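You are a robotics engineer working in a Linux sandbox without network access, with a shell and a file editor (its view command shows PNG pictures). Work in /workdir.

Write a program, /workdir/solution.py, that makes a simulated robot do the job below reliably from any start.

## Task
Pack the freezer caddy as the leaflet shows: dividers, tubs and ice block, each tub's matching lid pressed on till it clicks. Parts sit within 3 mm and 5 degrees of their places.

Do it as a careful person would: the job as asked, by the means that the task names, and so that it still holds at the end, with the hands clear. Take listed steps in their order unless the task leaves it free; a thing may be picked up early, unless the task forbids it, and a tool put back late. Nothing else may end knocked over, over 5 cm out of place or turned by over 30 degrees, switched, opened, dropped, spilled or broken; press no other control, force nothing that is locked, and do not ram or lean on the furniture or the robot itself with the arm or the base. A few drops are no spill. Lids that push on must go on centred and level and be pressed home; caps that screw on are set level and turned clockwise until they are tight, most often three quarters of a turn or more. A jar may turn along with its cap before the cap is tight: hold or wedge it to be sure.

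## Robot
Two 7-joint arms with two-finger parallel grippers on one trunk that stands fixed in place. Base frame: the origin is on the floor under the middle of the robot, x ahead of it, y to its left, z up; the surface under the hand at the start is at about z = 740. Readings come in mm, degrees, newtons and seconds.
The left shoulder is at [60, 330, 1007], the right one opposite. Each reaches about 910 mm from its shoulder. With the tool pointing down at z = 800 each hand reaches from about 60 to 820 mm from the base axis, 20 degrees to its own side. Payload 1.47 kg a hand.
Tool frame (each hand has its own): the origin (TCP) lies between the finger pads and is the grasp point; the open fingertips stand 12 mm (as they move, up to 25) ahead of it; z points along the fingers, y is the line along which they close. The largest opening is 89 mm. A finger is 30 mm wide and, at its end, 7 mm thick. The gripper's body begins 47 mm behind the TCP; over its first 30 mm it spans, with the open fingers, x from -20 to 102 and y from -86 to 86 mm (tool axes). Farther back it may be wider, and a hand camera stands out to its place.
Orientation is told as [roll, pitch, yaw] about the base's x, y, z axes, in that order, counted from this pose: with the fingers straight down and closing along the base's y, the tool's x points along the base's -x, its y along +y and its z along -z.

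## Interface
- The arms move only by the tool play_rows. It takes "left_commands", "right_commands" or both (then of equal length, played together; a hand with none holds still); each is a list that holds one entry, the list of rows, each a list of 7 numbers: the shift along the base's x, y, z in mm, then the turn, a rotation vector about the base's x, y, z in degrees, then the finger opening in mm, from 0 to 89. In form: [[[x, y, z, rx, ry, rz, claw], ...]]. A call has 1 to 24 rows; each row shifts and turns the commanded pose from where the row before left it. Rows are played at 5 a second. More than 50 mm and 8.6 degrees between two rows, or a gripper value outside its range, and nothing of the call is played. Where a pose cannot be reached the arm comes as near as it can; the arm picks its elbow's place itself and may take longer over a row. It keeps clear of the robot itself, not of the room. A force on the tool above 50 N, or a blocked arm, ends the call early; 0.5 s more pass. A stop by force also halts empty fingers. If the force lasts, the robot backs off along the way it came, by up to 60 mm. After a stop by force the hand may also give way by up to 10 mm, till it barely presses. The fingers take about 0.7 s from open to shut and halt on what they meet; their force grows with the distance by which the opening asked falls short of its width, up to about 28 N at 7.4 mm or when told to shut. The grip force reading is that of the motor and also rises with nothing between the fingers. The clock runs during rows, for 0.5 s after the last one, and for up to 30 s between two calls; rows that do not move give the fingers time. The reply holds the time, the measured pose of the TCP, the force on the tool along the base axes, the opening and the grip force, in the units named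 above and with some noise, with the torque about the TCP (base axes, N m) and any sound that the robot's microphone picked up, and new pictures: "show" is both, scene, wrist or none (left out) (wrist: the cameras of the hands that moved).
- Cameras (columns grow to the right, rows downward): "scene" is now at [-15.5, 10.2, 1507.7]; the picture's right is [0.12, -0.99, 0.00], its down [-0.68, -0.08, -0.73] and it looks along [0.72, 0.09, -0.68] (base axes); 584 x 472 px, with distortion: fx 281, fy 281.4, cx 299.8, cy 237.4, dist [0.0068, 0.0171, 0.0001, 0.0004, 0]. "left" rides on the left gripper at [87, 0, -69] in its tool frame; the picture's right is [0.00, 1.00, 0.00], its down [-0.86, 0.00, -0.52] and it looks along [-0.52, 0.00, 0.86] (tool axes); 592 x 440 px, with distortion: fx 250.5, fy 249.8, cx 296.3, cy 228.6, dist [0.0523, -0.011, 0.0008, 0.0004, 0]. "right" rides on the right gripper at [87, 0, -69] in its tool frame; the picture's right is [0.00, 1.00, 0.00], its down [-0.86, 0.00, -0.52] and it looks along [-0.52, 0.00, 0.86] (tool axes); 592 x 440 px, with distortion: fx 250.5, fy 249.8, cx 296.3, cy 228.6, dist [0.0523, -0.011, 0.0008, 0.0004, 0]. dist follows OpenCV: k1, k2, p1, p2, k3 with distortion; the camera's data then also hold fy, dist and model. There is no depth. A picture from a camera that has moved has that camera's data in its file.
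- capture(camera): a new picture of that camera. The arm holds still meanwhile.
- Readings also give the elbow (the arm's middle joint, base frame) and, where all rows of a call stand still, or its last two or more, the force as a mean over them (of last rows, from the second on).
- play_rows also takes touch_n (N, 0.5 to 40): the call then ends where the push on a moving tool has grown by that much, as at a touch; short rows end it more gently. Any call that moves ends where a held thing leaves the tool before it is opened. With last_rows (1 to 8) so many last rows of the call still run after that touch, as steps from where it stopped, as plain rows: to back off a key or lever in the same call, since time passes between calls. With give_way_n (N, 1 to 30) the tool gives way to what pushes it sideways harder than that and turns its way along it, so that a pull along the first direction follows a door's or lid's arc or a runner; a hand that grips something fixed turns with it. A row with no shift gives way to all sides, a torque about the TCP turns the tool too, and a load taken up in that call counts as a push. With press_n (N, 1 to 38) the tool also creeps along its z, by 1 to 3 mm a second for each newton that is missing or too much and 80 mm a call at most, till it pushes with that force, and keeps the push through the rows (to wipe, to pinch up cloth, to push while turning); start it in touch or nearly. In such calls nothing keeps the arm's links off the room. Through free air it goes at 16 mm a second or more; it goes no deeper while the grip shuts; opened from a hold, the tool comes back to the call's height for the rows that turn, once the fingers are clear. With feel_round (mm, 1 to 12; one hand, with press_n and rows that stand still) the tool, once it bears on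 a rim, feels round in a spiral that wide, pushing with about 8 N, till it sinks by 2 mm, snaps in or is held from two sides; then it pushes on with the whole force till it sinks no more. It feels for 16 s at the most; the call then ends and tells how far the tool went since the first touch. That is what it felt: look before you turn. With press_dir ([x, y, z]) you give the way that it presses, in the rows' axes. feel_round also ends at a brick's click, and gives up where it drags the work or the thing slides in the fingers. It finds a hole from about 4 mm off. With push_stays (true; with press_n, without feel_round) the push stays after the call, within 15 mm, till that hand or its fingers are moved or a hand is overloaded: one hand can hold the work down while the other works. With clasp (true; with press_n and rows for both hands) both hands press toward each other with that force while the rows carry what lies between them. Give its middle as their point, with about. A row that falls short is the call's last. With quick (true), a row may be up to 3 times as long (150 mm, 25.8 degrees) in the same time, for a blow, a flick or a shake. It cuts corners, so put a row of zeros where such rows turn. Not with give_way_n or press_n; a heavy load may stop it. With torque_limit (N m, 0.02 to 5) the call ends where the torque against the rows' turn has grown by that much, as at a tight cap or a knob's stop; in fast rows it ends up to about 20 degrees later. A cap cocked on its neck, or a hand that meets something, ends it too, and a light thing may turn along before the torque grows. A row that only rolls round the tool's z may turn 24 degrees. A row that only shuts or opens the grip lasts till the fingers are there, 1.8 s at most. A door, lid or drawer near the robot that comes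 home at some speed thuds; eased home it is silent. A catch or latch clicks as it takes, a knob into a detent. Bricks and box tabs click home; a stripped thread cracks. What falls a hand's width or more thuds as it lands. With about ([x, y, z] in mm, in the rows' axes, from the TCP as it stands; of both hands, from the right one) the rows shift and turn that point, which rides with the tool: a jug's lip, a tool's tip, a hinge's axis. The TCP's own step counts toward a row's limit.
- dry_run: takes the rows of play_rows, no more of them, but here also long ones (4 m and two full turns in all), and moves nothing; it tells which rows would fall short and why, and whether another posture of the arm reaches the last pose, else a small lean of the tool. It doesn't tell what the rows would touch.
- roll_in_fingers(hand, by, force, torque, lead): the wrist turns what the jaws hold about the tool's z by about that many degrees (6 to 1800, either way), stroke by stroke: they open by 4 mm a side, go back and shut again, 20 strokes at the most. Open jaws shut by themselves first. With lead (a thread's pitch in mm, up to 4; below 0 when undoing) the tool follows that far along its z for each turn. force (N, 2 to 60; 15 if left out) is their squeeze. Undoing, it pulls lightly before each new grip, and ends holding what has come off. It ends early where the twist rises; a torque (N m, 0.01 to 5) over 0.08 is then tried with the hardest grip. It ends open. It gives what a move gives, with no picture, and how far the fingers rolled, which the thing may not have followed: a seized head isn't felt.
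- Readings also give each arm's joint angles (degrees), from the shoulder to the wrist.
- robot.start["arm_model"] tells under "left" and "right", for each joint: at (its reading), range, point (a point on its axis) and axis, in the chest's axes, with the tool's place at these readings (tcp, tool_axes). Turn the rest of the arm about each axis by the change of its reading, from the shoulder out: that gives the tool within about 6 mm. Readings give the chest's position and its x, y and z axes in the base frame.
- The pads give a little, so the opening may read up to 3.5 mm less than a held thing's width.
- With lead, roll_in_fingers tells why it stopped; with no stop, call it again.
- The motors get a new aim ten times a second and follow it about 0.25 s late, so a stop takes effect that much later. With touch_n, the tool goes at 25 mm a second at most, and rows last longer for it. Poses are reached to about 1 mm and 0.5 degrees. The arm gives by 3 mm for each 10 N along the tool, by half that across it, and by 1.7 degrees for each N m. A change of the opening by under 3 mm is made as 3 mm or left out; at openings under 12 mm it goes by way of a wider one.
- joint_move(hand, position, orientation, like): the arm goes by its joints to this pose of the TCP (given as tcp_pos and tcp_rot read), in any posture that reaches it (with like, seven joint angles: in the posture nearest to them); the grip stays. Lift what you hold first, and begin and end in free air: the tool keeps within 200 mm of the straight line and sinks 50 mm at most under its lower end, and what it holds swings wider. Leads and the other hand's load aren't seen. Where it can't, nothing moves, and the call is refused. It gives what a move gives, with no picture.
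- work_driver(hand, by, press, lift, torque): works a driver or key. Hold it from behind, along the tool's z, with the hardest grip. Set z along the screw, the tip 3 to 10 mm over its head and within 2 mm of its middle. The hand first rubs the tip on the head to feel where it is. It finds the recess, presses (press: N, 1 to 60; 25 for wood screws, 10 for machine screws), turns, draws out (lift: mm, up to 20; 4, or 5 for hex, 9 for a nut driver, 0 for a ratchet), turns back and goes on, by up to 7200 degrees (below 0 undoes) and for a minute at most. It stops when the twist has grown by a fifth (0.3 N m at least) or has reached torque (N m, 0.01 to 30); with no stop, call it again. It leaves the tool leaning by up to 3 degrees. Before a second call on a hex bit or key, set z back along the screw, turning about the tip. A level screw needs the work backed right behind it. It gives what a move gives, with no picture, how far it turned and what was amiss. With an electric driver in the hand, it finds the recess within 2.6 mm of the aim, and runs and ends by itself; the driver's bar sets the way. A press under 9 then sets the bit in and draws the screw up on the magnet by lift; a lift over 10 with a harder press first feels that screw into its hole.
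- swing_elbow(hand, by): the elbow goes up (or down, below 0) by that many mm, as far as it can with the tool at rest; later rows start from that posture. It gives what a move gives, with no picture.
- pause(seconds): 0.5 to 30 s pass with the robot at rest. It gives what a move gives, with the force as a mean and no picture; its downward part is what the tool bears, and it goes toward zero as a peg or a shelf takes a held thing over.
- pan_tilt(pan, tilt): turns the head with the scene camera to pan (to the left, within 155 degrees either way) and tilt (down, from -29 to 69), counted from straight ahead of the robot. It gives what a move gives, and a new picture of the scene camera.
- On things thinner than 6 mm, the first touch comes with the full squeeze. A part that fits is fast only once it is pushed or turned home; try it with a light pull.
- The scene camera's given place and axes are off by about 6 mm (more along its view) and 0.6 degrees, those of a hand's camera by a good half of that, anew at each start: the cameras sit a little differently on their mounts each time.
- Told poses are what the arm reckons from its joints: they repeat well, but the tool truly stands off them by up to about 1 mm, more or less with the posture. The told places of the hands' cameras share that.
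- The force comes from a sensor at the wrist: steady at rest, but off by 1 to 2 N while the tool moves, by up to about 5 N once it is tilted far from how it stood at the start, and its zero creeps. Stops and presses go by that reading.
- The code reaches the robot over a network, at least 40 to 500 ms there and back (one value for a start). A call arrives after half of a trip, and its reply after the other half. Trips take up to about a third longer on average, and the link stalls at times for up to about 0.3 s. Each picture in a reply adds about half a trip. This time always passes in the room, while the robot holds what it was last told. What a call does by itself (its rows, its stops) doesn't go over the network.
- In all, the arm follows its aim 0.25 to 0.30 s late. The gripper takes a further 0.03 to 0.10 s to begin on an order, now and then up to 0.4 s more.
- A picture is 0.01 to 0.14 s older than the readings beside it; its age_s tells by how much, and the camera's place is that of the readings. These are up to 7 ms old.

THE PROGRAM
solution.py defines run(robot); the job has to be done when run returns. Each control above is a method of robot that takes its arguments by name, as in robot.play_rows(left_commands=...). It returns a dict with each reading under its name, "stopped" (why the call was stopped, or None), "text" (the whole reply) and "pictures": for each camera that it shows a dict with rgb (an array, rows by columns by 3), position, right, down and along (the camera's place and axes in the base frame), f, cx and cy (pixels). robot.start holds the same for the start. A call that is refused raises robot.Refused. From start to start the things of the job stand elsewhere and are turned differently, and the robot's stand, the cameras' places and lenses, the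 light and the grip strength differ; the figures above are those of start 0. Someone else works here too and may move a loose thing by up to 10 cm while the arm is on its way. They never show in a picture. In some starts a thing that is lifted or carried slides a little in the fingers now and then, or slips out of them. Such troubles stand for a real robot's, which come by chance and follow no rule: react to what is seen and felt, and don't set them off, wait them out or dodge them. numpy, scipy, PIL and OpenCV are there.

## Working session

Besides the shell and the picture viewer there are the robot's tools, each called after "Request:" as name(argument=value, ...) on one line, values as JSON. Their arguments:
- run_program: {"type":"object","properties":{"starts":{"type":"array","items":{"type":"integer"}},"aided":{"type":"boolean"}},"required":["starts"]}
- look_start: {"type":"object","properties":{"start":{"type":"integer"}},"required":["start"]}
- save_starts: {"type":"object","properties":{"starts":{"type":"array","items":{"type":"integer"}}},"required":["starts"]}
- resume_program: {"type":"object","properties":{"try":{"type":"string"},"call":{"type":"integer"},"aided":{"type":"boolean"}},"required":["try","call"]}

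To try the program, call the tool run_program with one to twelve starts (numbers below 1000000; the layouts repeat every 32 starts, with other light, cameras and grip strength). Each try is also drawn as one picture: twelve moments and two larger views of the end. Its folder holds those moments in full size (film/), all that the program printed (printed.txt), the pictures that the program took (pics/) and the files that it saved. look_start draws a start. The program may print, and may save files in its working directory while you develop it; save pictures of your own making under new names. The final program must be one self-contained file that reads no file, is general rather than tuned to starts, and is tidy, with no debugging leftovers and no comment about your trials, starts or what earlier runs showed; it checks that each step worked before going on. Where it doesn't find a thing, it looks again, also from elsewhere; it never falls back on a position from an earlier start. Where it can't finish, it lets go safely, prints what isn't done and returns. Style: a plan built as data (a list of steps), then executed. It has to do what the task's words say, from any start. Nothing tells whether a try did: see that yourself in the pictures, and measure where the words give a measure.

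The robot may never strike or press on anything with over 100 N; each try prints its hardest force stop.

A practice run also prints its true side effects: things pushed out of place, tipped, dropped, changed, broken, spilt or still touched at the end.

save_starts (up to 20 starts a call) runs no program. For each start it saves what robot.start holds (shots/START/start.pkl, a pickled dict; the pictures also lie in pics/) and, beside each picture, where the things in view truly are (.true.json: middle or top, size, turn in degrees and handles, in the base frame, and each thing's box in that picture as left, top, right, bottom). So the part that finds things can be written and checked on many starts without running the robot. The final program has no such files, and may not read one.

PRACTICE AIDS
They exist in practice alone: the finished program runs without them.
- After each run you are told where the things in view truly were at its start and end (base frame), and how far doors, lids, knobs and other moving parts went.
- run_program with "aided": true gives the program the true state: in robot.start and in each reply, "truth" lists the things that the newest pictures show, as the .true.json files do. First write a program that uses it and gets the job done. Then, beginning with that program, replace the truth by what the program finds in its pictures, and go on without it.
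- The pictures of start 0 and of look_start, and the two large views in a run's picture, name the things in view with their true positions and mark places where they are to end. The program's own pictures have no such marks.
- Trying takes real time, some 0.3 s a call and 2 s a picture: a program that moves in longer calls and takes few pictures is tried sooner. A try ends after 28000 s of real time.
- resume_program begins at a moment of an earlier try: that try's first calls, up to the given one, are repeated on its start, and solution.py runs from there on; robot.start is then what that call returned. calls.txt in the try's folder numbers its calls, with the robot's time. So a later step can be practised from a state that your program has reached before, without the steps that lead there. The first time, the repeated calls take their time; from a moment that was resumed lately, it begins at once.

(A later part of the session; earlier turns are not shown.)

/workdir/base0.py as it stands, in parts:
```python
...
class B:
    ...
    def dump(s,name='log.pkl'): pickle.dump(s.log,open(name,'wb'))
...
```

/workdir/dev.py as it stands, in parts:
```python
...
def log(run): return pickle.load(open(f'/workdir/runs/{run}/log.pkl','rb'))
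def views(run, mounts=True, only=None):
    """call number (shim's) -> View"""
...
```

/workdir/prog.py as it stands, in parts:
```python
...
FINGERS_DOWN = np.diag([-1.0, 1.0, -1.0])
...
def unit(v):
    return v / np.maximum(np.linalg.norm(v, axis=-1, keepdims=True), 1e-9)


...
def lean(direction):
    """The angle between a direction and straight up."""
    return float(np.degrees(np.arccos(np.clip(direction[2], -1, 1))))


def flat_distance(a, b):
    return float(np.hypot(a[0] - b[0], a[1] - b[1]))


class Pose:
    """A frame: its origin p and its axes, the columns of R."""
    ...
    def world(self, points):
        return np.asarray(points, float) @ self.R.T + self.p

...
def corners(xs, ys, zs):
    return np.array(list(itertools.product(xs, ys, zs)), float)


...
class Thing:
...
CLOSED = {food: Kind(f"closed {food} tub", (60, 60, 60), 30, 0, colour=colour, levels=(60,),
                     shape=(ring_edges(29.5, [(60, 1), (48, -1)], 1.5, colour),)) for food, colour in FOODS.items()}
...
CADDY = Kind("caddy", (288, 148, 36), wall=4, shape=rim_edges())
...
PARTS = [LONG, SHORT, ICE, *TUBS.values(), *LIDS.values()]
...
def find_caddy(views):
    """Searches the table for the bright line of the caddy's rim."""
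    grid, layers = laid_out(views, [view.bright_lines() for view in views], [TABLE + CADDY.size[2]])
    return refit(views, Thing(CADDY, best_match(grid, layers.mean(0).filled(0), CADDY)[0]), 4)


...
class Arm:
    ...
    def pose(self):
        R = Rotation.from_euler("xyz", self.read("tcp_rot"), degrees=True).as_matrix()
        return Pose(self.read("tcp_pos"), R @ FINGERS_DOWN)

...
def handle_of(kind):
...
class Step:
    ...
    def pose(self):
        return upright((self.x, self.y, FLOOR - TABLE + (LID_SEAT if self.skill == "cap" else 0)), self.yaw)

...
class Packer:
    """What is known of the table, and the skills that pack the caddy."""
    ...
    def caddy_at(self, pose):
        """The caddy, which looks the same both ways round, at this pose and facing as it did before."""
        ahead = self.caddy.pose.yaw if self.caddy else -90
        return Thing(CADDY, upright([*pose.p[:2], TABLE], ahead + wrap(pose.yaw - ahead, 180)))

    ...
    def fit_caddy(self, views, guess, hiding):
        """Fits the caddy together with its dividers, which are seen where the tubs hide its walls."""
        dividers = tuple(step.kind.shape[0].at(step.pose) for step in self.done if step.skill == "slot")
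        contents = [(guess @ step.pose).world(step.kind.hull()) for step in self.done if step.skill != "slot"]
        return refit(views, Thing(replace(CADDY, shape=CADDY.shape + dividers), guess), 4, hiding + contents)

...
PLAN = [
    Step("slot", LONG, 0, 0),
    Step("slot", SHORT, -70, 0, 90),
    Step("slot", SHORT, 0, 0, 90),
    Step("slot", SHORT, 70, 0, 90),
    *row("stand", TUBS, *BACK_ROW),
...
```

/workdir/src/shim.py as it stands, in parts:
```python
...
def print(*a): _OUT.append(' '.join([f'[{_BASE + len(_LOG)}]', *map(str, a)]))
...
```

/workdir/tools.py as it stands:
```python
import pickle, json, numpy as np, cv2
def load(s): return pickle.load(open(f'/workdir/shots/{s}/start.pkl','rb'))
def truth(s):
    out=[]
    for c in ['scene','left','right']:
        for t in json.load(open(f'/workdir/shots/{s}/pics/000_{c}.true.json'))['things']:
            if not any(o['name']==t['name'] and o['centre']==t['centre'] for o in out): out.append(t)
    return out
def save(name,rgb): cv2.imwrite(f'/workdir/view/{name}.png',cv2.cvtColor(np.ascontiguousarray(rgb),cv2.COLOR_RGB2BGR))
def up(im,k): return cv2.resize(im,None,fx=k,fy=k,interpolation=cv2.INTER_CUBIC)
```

```bash
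cd /workdir && cat > m56.py <<'E'
# would spot_caddy's first look accept a caddy that has been moved lengthwise?
import sys,re,pickle,glob,time
from dev import *
K={k.name:k for k in PARTS+list(CLOSED.values())}
res=[]
for d in sorted(glob.glob('runs/037*'))[:int(sys.argv[1])]:
    run=d[5:]; S=pickle.load(open(d+'/states.pkl','rb')); k=None; calls=[]; seen=set()
    for l in open(d+'/out.txt'):
        m=re.search(r'STEP (\d+)',l)
        if m: k=int(m[1])
        m=re.match(r'\[(\d+)\]    caddy ',l)
        if m and k in (0,1,3,4,9,14,18) and k not in seen: calls.append((k,int(m[1]))); seen.add(k)
    V=views(run,only=[c for _,c in calls])
    for k,c in calls:
        st=S[max(n for n in S if n<c and S[n]['caddy'])]; pk=Packer.__new__(Packer); pk.done=PLAN[:k]
        true=Pose(*st['caddy'][4:6]); pk.caddy=Thing(CADDY,true); v=V[c]
        h=handle_of(PLAN[k].kind); 
        hiding=[v.tool.world(corners((-30,30),(-30,30),(0,65)))] if k>3 else []
        f0=pk.fit_caddy([v],true,hiding); true=pk.caddy_at(f0.pose).pose
        t=time.time(); found=pk.caddy_at(find_caddy([v]).pose).pose; ff=pk.fit_caddy([v],found,hiding); t=time.time()-t
        row=[]
        for du in (-90,-70,-50,-25,25,50,70,90):
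            f=pk.fit_caddy([v],true@Pose((du,1,0)),hiding); row.append((f.support,f.count,f.doubt[0]))
        row=np.array(row); res.append((k,f0.support,(row[:,0]>=0.7).mean(),flat_distance(ff.pose.p,true.p)<3,ff.count>f0.count and flat_distance(ff.pose.p,true.p)>3,(row[:,1]<f0.count).mean(),t))
A=np.array(res,float)
for k in sorted(set(A[:,0])): print(int(k),'support, false accept, search right, search wrong wins, true count higher, time',A[A[:,0]==k,1:].mean(0))
E
python3 m56.py 12
```

```text
0 support, false accept, search right, search wrong wins, true count higher, time [0.8  0.15 0.92 0.   0.99 1.76]
1 support, false accept, search right, search wrong wins, true count higher, time [0.87 0.1  1.   0.   1.   1.71]
3 support, false accept, search right, search wrong wins, true count higher, time [0.87 0.01 1.   0.   1.   1.65]
4 support, false accept, search right, search wrong wins, true count higher, time [0.83 0.05 0.92 0.   0.98 1.61]
9 support, false accept, search right, search wrong wins, true count higher, time [0.85 0.23 0.67 0.17 0.98 1.66]
14 support, false accept, search right, search wrong wins, true count higher, time [0.9  0.12 0.42 0.   1.   1.67]
18 support, false accept, search right, search wrong wins, true count higher, time [0.88 0.01 0.5  0.   1.   1.64]
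```

```bash
cd /workdir && cat > m57.py <<'E'
# what shifts the tubs between standing and the last look (all in base axes)
import sys,re,pickle,glob
from dev import *
rows=[]
num=lambda s:np.float64(s.split())
for b in sys.argv[1:]:
  for d in sorted(glob.glob(f'runs/{b}*')):
    S=pickle.load(open(d+'/states.pkl','rb')); L=log(d[5:]); R=S[max(S)]['caddy'][5][:2,:2]; T={}
    for t in open(d+'/out.txt'):
        m=re.search(r'STEP (\d+) the (.*) at (-?\d+), (-?\d+)',t)
        if m: k=int(m[1]); name=m[2]; e=T.setdefault((int(m[3]),int(m[4])),{})
        c=int(re.match(r'\[(\d+)\]',t)[1]) if t[0]=='[' else 0
        m=re.search(r'OFF \[(.*)\]',t)
        if m and 'tub' in name:
            if k<19: e['stand']=R@num(m[1])[:2]
            else: e.setdefault('end',R@num(m[1])[:2])
        if 'lid' in name:
            m=re.search(r'   tub \[(.*)\]',t)
            if m: e['tub']=R@num(m[1])[:2]
            m=re.search(r'lowered \[(.*?)\]',t)
            if m: e['low']=num(m[1]); e['n']=e.get('n',0)+1; e['side']='left' if 'left_commands' in L[c-1][1] else 'right'
            m=re.search(r'tips \w+ \[(.*?)\] \[(.*?)\]',t)
            if m: e['tips']=num(m[1]); e['tilt']=np.linalg.norm(num(m[2])); e['c0']=c
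            m=re.search(r'pressed (\d+) \[(.*?)\] \[(.*?)\]',t)
            if m:
                e['press']=num(m[2]); e['F']=num(m[3]); s=e['side']
                e['track']=np.array([[*L[i][2][s+'_tcp_pos'],*L[i][2][s+'_ft_force']] for i in range(e['c0']-1,c+2)]); e['track'][:,:3]-=e['track'][0,:3]
    for cell,e in T.items():
        if all(k in e for k in ('stand','end','tub','low','press')): e['run']=d[5:]; e['cell']=cell; rows.append(e)
pickle.dump(rows,open('m57.pkl','wb'))
g=lambda k:np.array([e[k][:2] for e in rows])
D=g('end')-g('stand'); print(len(rows),'shift',D.mean(0),D.std(0),'stand',g('stand').mean(0),g('stand').std(0),'end',g('end').mean(0),g('end').std(0))
after=np.array([e['track'][-2,:2] for e in rows]); last=np.array([e['track'][-1,:2] for e in rows])
F={'tub-stand':g('tub')-g('stand'),'stand':g('stand'),'low':g('low'),'tips':g('tips'),'press':g('press'),'F':g('F'),'eased':after,'up':last}
for k,v in F.items(): print(k,v.mean(0),v.std(0),'corr',[round(np.corrcoef(v[:,i],D[:,i])[0,1],2) for i in (0,1)])
A=np.stack([v.T.ravel() for v in F.values()],1); A=np.c_[A,np.kron(np.eye(2),np.ones((len(rows),1)))]
x=np.linalg.lstsq(A,D.T.ravel(),rcond=None)[0]; print(dict(zip(list(F)+['x','y'],x.round(2))),'rest',(A@x-D.T.ravel()).std())
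for s in ('left','right'):
    w=np.array([e['side']==s for e in rows]); print(s,w.sum(),D[w].mean(0),D[w].std(0))
w=np.array([e['tilt']>1 for e in rows]); print('tilted',w.sum(),D[w].mean(0),D[w].std(0)); w=np.array([e['n']>1 for e in rows]); print('retried',w.sum(),D[w].std(0))
print(rows[3]['track'])
E
python3 m57.py 035 037
```

```text
168 shift [-0.18 -0.57] [0.72 0.69] stand [ 0.12 -0.12] [0.48 0.5 ] end [-0.06 -0.68] [0.86 0.88]
tub-stand [-0.02 -0.39] [0.42 0.58] corr [np.float64(0.6), np.float64(0.62)]
stand [ 0.12 -0.12] [0.48 0.5 ] corr [np.float64(-0.01), np.float64(0.06)]
low [0.25 0.13] [0.38 0.36] corr [np.float64(0.44), np.float64(0.25)]
tips [0.32 0.24] [0.33 0.31] corr [np.float64(0.08), np.float64(-0.09)]
press [0.47 0.3 ] [0.27 0.3 ] corr [np.float64(-0.04), np.float64(-0.13)]
F [-0.77 -0.39] [1.05 0.99] corr [np.float64(0.06), np.float64(-0.05)]
eased [0.04 0.06] [0.33 0.31] corr [np.float64(0.31), np.float64(0.12)]
up [-0.21 -0.1 ] [0.36 0.34] corr [np.float64(0.08), np.float64(0.17)]
{'tub-stand': np.float64(0.87), 'stand': np.float64(0.06), 'low': np.float64(0.77), 'tips': np.float64(0.27), 'press': np.float64(-0.32), 'F': np.float64(-0.05), 'eased': np.float64(0.61), 'up': np.float64(0.15), 'x': np.float64(-0.33), 'y': np.float64(-0.33)} rest 0.44729541038703746
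left 19 [ 0.33 -0.29] [0.6  0.62]
right 149 [-0.24 -0.6 ] [0.71 0.69]
tilted 17 [-0.09 -0.53] [0.7  0.69]
retried 23 [0.91 0.9 ]
[[ 0.   0.   0.  -0.2 -0.2  1.5]
 [-0.1  0.   0.  -0.2 -0.5  1.2]
 [-0.3  0.  14.7 -0.6 -0.2  0.4]]
```

```bash
cd /workdir && cat > m58.py <<'E'
import sys,re,pickle,glob
from dev import *
num=lambda s:np.float64(s.split()); rows=[]
for b in sys.argv[1:]:
  for d in sorted(glob.glob(f'runs/{b}*')):
    S=pickle.load(open(d+'/states.pkl','rb')); R=S[max(S)]['caddy'][5][:2,:2]; T={}
    for t in open(d+'/out.txt'):
        m=re.search(r'STEP (\d+) the (.*) at (-?\d+), (-?\d+)',t)
        if m: k=int(m[1]); name=m[2]; e=T.setdefault((int(m[3]),int(m[4])),{'tub':[],'low':[],'run':d[5:],'k':k})
        m=re.search(r'OFF \[(.*)\]',t)
        if m and 'tub' in name and k<19: e['stand']=R@num(m[1])[:2]
        if 'lid' in name:
            m=re.search(r'   tub \[(.*)\] (\S+) (\d+)',t)
            if m: e['tub'].append(np.r_[R@num(m[1])[:2],num(m[1])[2],float(m[2]),int(m[3])])
            m=re.search(r'lowered \[(.*?)\]',t)
            if m: e['low'].append(num(m[1]))
    rows+=[e for e in T.values() if e['low'] and 'stand' in e]
F=np.array([len(e['low'])>1 for e in rows]); t=np.array([e['tub'][0] for e in rows]); s=np.array([e['stand'] for e in rows]); low=np.array([e['low'][0] for e in rows])
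print(len(rows),F.sum(),'tub z',t[:,2].mean().round(2))
n=lambda v:np.linalg.norm(v[:,:2],axis=1)
for name,v in (('tub',t),('tub-stand',t[:,:2]-s),('low',low),('tub-stand+low',t[:,:2]-s+low[:,:2])): print(name,'ok',n(v)[~F].mean().round(2),'retried',n(v)[F].mean().round(2))
for e in rows:
    if len(e['low'])>1 and len(e['tub'])>1: print(e['run'][4:],e['k'],'stand',e['stand'].round(1),'tub',e['tub'][0][:2].round(1),'low',e['low'][0].round(1),'pushed',(e['tub'][1]-e['tub'][0])[:2].round(1),len(e['low']))
E
python3 m58.py 035 037
```

```text
168 23 tub z -1.29
tub ok 0.76 retried 0.88
tub-stand ok 0.44 retried 0.62
low ok 0.53 retried 0.39
tub-stand+low ok 0.65 retried 0.74
start91 7 stand [ 0.4 -0.3] tub [ 0.3 -0.4] low [ 0.5 -0.2  5.3] pushed [-0.6 -1. ] 2
start92 6 stand [0.5 0.8] tub [0.6 0.7] low [ 0.1 -0.   5.2] pushed [ 0.4 -0.1] 2
start93 5 stand [0.3 0.2] tub [-0.2 -0.3] low [ 0.2 -0.1  4.6] pushed [-0.5 -0.2] 2
start95 12 stand [0.4 0. ] tub [ 0.2 -0.3] low [ 0.  -0.5  5. ] pushed [-0.6 -0.6] 2
start95 14 stand [-0.3  0.1] tub [-0.5 -0.1] low [0.5 0.3 5.7] pushed [-0.4 -1.3] 2
start96 12 stand [ 0.1 -0.3] tub [ 1.2 -0.7] low [0.1 0.5 4.6] pushed [-0.4 -0.7] 2
start96 14 stand [ 0.1 -0.3] tub [-0.1 -0.6] low [ 0.2 -0.6  5.6] pushed [-1.  -1.9] 2
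start97 5 stand [-0.7 -0.9] tub [-0.5 -0.9] low [0.1 0.1 5.3] pushed [-0.9 -1.5] 2
start97 12 stand [ 0.5 -0.2] tub [ 1.6 -0.2] low [-0.2  0.   5.2] pushed [ 0.6 -1.4] 2
start97 13 stand [0.1 0.4] tub [0.6 1.2] low [0.  0.1 5.8] pushed [0.5 0.2] 2
start97 14 stand [-0.   0.2] tub [-0.   0.1] low [0.3 0.4 5.7] pushed [-0.5 -1.6] 2
start135 5 stand [-0.2 -0.7] tub [-0.4 -1.4] low [0.2 0.6 4.6] pushed [-0.5 -1.1] 2
start135 13 stand [ 1.3 -0.6] tub [ 1.7 -1.3] low [ 0.1 -0.2  5.1] pushed [-0.6 -1.5] 2
start135 14 stand [ 0.6 -0.5] tub [ 0.8 -1.1] low [ 0.4 -0.   5.5] pushed [-0.7 -1.1] 2
start136 4 stand [0.1 0.4] tub [ 0.2 -0.5] low [-0.   0.1  5.8] pushed [-0.2 -2.1] 2
start136 6 stand [0.6 0.1] tub [ 0.3 -0.6] low [ 0.4 -0.1  6. ] pushed [-0.1 -0.9] 2
start136 12 stand [0.4 0.5] tub [ 0.7 -0.6] low [ 0.4 -0.3  4.8] pushed [-0.9 -1.6] 2
start138 6 stand [ 0.8 -0. ] tub [ 0.6 -0.9] low [0.8 0.4 5.7] pushed [ 0.1 -1.2] 2
start140 13 stand [-0.2  0. ] tub [-0.6 -0.6] low [-0.1 -0.   5.5] pushed [-1.4 -0.8] 2
start141 7 stand [0.4 0.2] tub [ 0.1 -0.2] low [0.  0.  4.7] pushed [-0.9 -0.8] 2
start142 13 stand [ 0.1 -0.3] tub [ 0.7 -1.1] low [ 0.1 -0.8  5.3] pushed [0.5 0.2] 2
start143 7 stand [0.2 0.9] tub [0.  0.3] low [-0.2  0.4  5.2] pushed [-1.  -0.8] 2
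start144 4 stand [ 0.4 -0.3] tub [ 0.5 -0.5] low [0.  0.6 5.2] pushed [-0.4 -1.2] 2
```

```bash
cd /workdir && cat > m59.py <<'E'
import sys,re,pickle,glob
from dev import *
num=lambda s:np.float64(s.split()); rows=[]; spots={}
for b in sys.argv[1:]:
  for d in sorted(glob.glob(f'runs/{b}*')):
    S=pickle.load(open(d+'/states.pkl','rb')); R=S[max(S)]['caddy'][5][:2,:2]; T={}; L=log(d[5:])
    def axes(c):
        s='left' if 'left_commands' in L[c-1][1] else 'right'; M=Rotation.from_euler('xyz',L[c-1][2][s+'_tcp_rot'],degrees=True).as_matrix()@FINGERS_DOWN
        x=unit(M[:2,0]); return s,np.c_[x,[-x[1],x[0]]],lean(-M[:,2])
    for t in open(d+'/out.txt'):
        m=re.search(r'STEP (\d+) the (.*) at (-?\d+), (-?\d+)',t)
        if m: k=int(m[1]); name=m[2]; e=T.setdefault((int(m[3]),int(m[4])),{'tub':[],'low':[],'hand':[],'run':d[5:],'k':k})
        c=int(re.match(r'\[(\d+)\]',t)[1]) if t[0]=='[' else 0
        m=re.search(r'spot \[(.*)\]',t)
        if m: spots.setdefault(name.split()[-1],[]).append(num(m[1])[2])
        m=re.search(r'OFF \[(.*)\]',t)
        if m and 'tub' in name:
            if k<19: e['stand']=R@num(m[1])[:2]; e['As']=axes(c-1)[1] if 'play' in L[c-2][0] else None
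            else: e.setdefault('end',R@num(m[1])[:2])
        if 'lid' in name:
            m=re.search(r'   tub \[(.*)\] (\S+) (\d+)',t)
            if m: e['tub'].append(R@num(m[1])[:2])
            m=re.search(r'in hand \[(.*?)\].*slid \[(.*?)\]',t)
            if m: e['hand'].append(np.r_[num(m[1])[:3],num(m[2])[[0,1,2,4]]])
            m=re.search(r'lowered \[(.*?)\]',t)
            if m: e['low'].append(num(m[1])); e['side'],e['A'],e['tilt']=axes(c)
    rows+=[e for e in T.values() if e['low'] and 'stand' in e and 'end' in e and e['As'] is not None]
print({k:(np.mean(v).round(2),np.std(v).round(2)) for k,v in spots.items()})
def show(name,v): v=np.array(v); print('%-22s'%name,len(v),v.mean(0),v.std(0))
print('axes: (toward the camera, left of that)')
for side in ('right','left'):
    r=[e for e in rows if e['side']==side]; print(side,'camera side',np.mean([e['A'][:,0] for e in r],0))
    show('tub-stand',[(e['tub'][0]-e['stand'])@e['A'] for e in r]); show('low',[e['low'][0][:2]@e['A'] for e in r])
    show('end-stand',[(e['end']-e['stand'])@e['A'] for e in r]); show('end-tub',[(e['end']-e['tub'][0])@e['A'] for e in r])
    show('pushed',[(e['tub'][1]-e['tub'][0])@e['A'] for e in r if len(e['tub'])>1] or [[0,0]])
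    show('first in hand',[e['hand'][0] for e in r]);show('second in hand',[e['hand'][1] for e in r])
show('stand in own axes',[e['stand']@e['As'] for e in rows])
for lo,hi in ((0,2),(2,12),(12,40)): show(f'tilt {lo}-{hi} end-stand',[(e['end']-e['stand'])@e['A'] for e in rows if lo<=e['tilt']<hi]); print('   retried',np.mean([len(e['low'])>1 for e in rows if lo<=e['tilt']<hi]).round(2))
E
python3 m59.py 035 037
```

```text
{'divider': (np.float64(-0.51), np.float64(0.51)), 'tub': (np.float64(0.64), np.float64(0.86)), 'lid': (np.float64(-0.18), np.float64(0.42)), 'block': (np.float64(0.34), np.float64(0.41))}
axes: (toward the camera, left of that)
right camera side [0.61 0.64]
tub-stand              149 [-0.24 -0.18] [0.33 0.26]
low                    149 [ 0.23 -0.05] [0.36 0.34]
end-stand              149 [-0.66 -0.22] [0.82 0.51]
end-tub                149 [-0.42 -0.04] [0.7  0.43]
pushed                 23 [-1.07 -0.27] [0.63 0.42]
first in hand          149 [-0.59  0.07 -0.07 -0.12  0.07 -0.96 -1.35] [0.79 0.79 0.39 0.82 0.77 0.58 0.42]
second in hand         149 [-0.13 -0.06  0.09  0.38 -0.07 -0.77 -1.46] [0.34 0.32 0.4  0.35 0.33 0.56 1.1 ]
left camera side [0.75 0.14]
tub-stand              19 [ 0.17 -0.16] [0.37 0.35]
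low                    19 [ 0.25 -0.1 ] [0.35 0.54]
end-stand              19 [-0.02 -0.47] [0.56 0.63]
end-tub                19 [-0.18 -0.31] [0.39 0.47]
pushed                 1 [0. 0.] [0. 0.]
first in hand          19 [-0.44 -0.2  -0.19 -0.22 -0.2  -0.9  -1.04] [0.59 0.57 0.52 0.59 0.56 0.6  0.71]
second in hand         19 [ 0.1  -0.06 -0.06  0.34 -0.06 -0.59 -0.8 ] [0.22 0.26 0.55 0.19 0.25 0.44 1.22]
stand in own axes      168 [0.14 0.04] [0.54 0.44]
tilt 0-2 end-stand     89 [-0.91 -0.23] [0.75 0.46]
   retried 0.17
tilt 2-12 end-stand    30 [-0.66 -0.4 ] [0.79 0.52]
   retried 0.17
tilt 12-40 end-stand   49 [ 0.04 -0.18] [0.55 0.62]
   retried 0.06
```

```bash
cd /workdir && ls && wc -l src/*.py
```

```text
L.py
base0.py
build.py
cal0.py
dev.py
div.pkl
drops.pkl
e035.txt
e037.txt
elbow.py
ends.py
ev.py
ex.py
exp1.py
exp10.py
exp11.py
exp12.py
exp13.py
exp2.py
exp3.py
exp4.py
exp5.py
exp6.py
exp7.py
exp8.py
exp9.py
fit_divider.pkl
fit_ice.pkl
fit_lid.pkl
fit_tub.pkl
fix0.pkl
hook.py
kin.py
leaf.pkl
m1.py
m10.py
m11.py
m12.py
m13.py
m14.py
m15.py
m16.py
m17.py
m18.py
m19.py
m2.py
m20.py
m21.py
m22.py
m23.py
m24.py
m25.py
m26.py
m27.py
m28.py
m29.py
m3.py
m30.py
m31.py
m32.py
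m33.py
m34.py
m35.py
m36.py
m37.py
m38.py
m39.py
m4.py
m40.py
m41.py
m42.py
m43.pkl
m43.py
m44.py
m45.py
m46.py
m47.py
m48.py
m49.py
m4a.txt
m4b.txt
m5.py
m50.py
m51.py
m52.py
m53.py
m54.py
m55.py
m56.py
m57.pkl
m57.py
m58.py
m59.py
m6.py
m7.py
m7b.py
m7c.py
m8.py
m9.py
moved.py
pics
prog.py
r.sh
runs
s.sh
shots
slides.py
solution.py
src
src_v1
src_v2
src_v3
src_v4
src_v5
src_v6
st.py
start0
sub.py
t1.py
t1.txt
t2.py
t3.py
t4.py
tools.py
tr.sh
unused.py
view
vis0.py
  138 src/a_geometry.py
  301 src/b_vision.py
  162 src/c_things.py
  154 src/c_ways.py
  246 src/d_arm.py
  119 src/e_grips.py
  153 src/e_pinches.py
  596 src/f_packer.py
   44 src/g_plan.py
   65 src/shim.py
 1978 total
```

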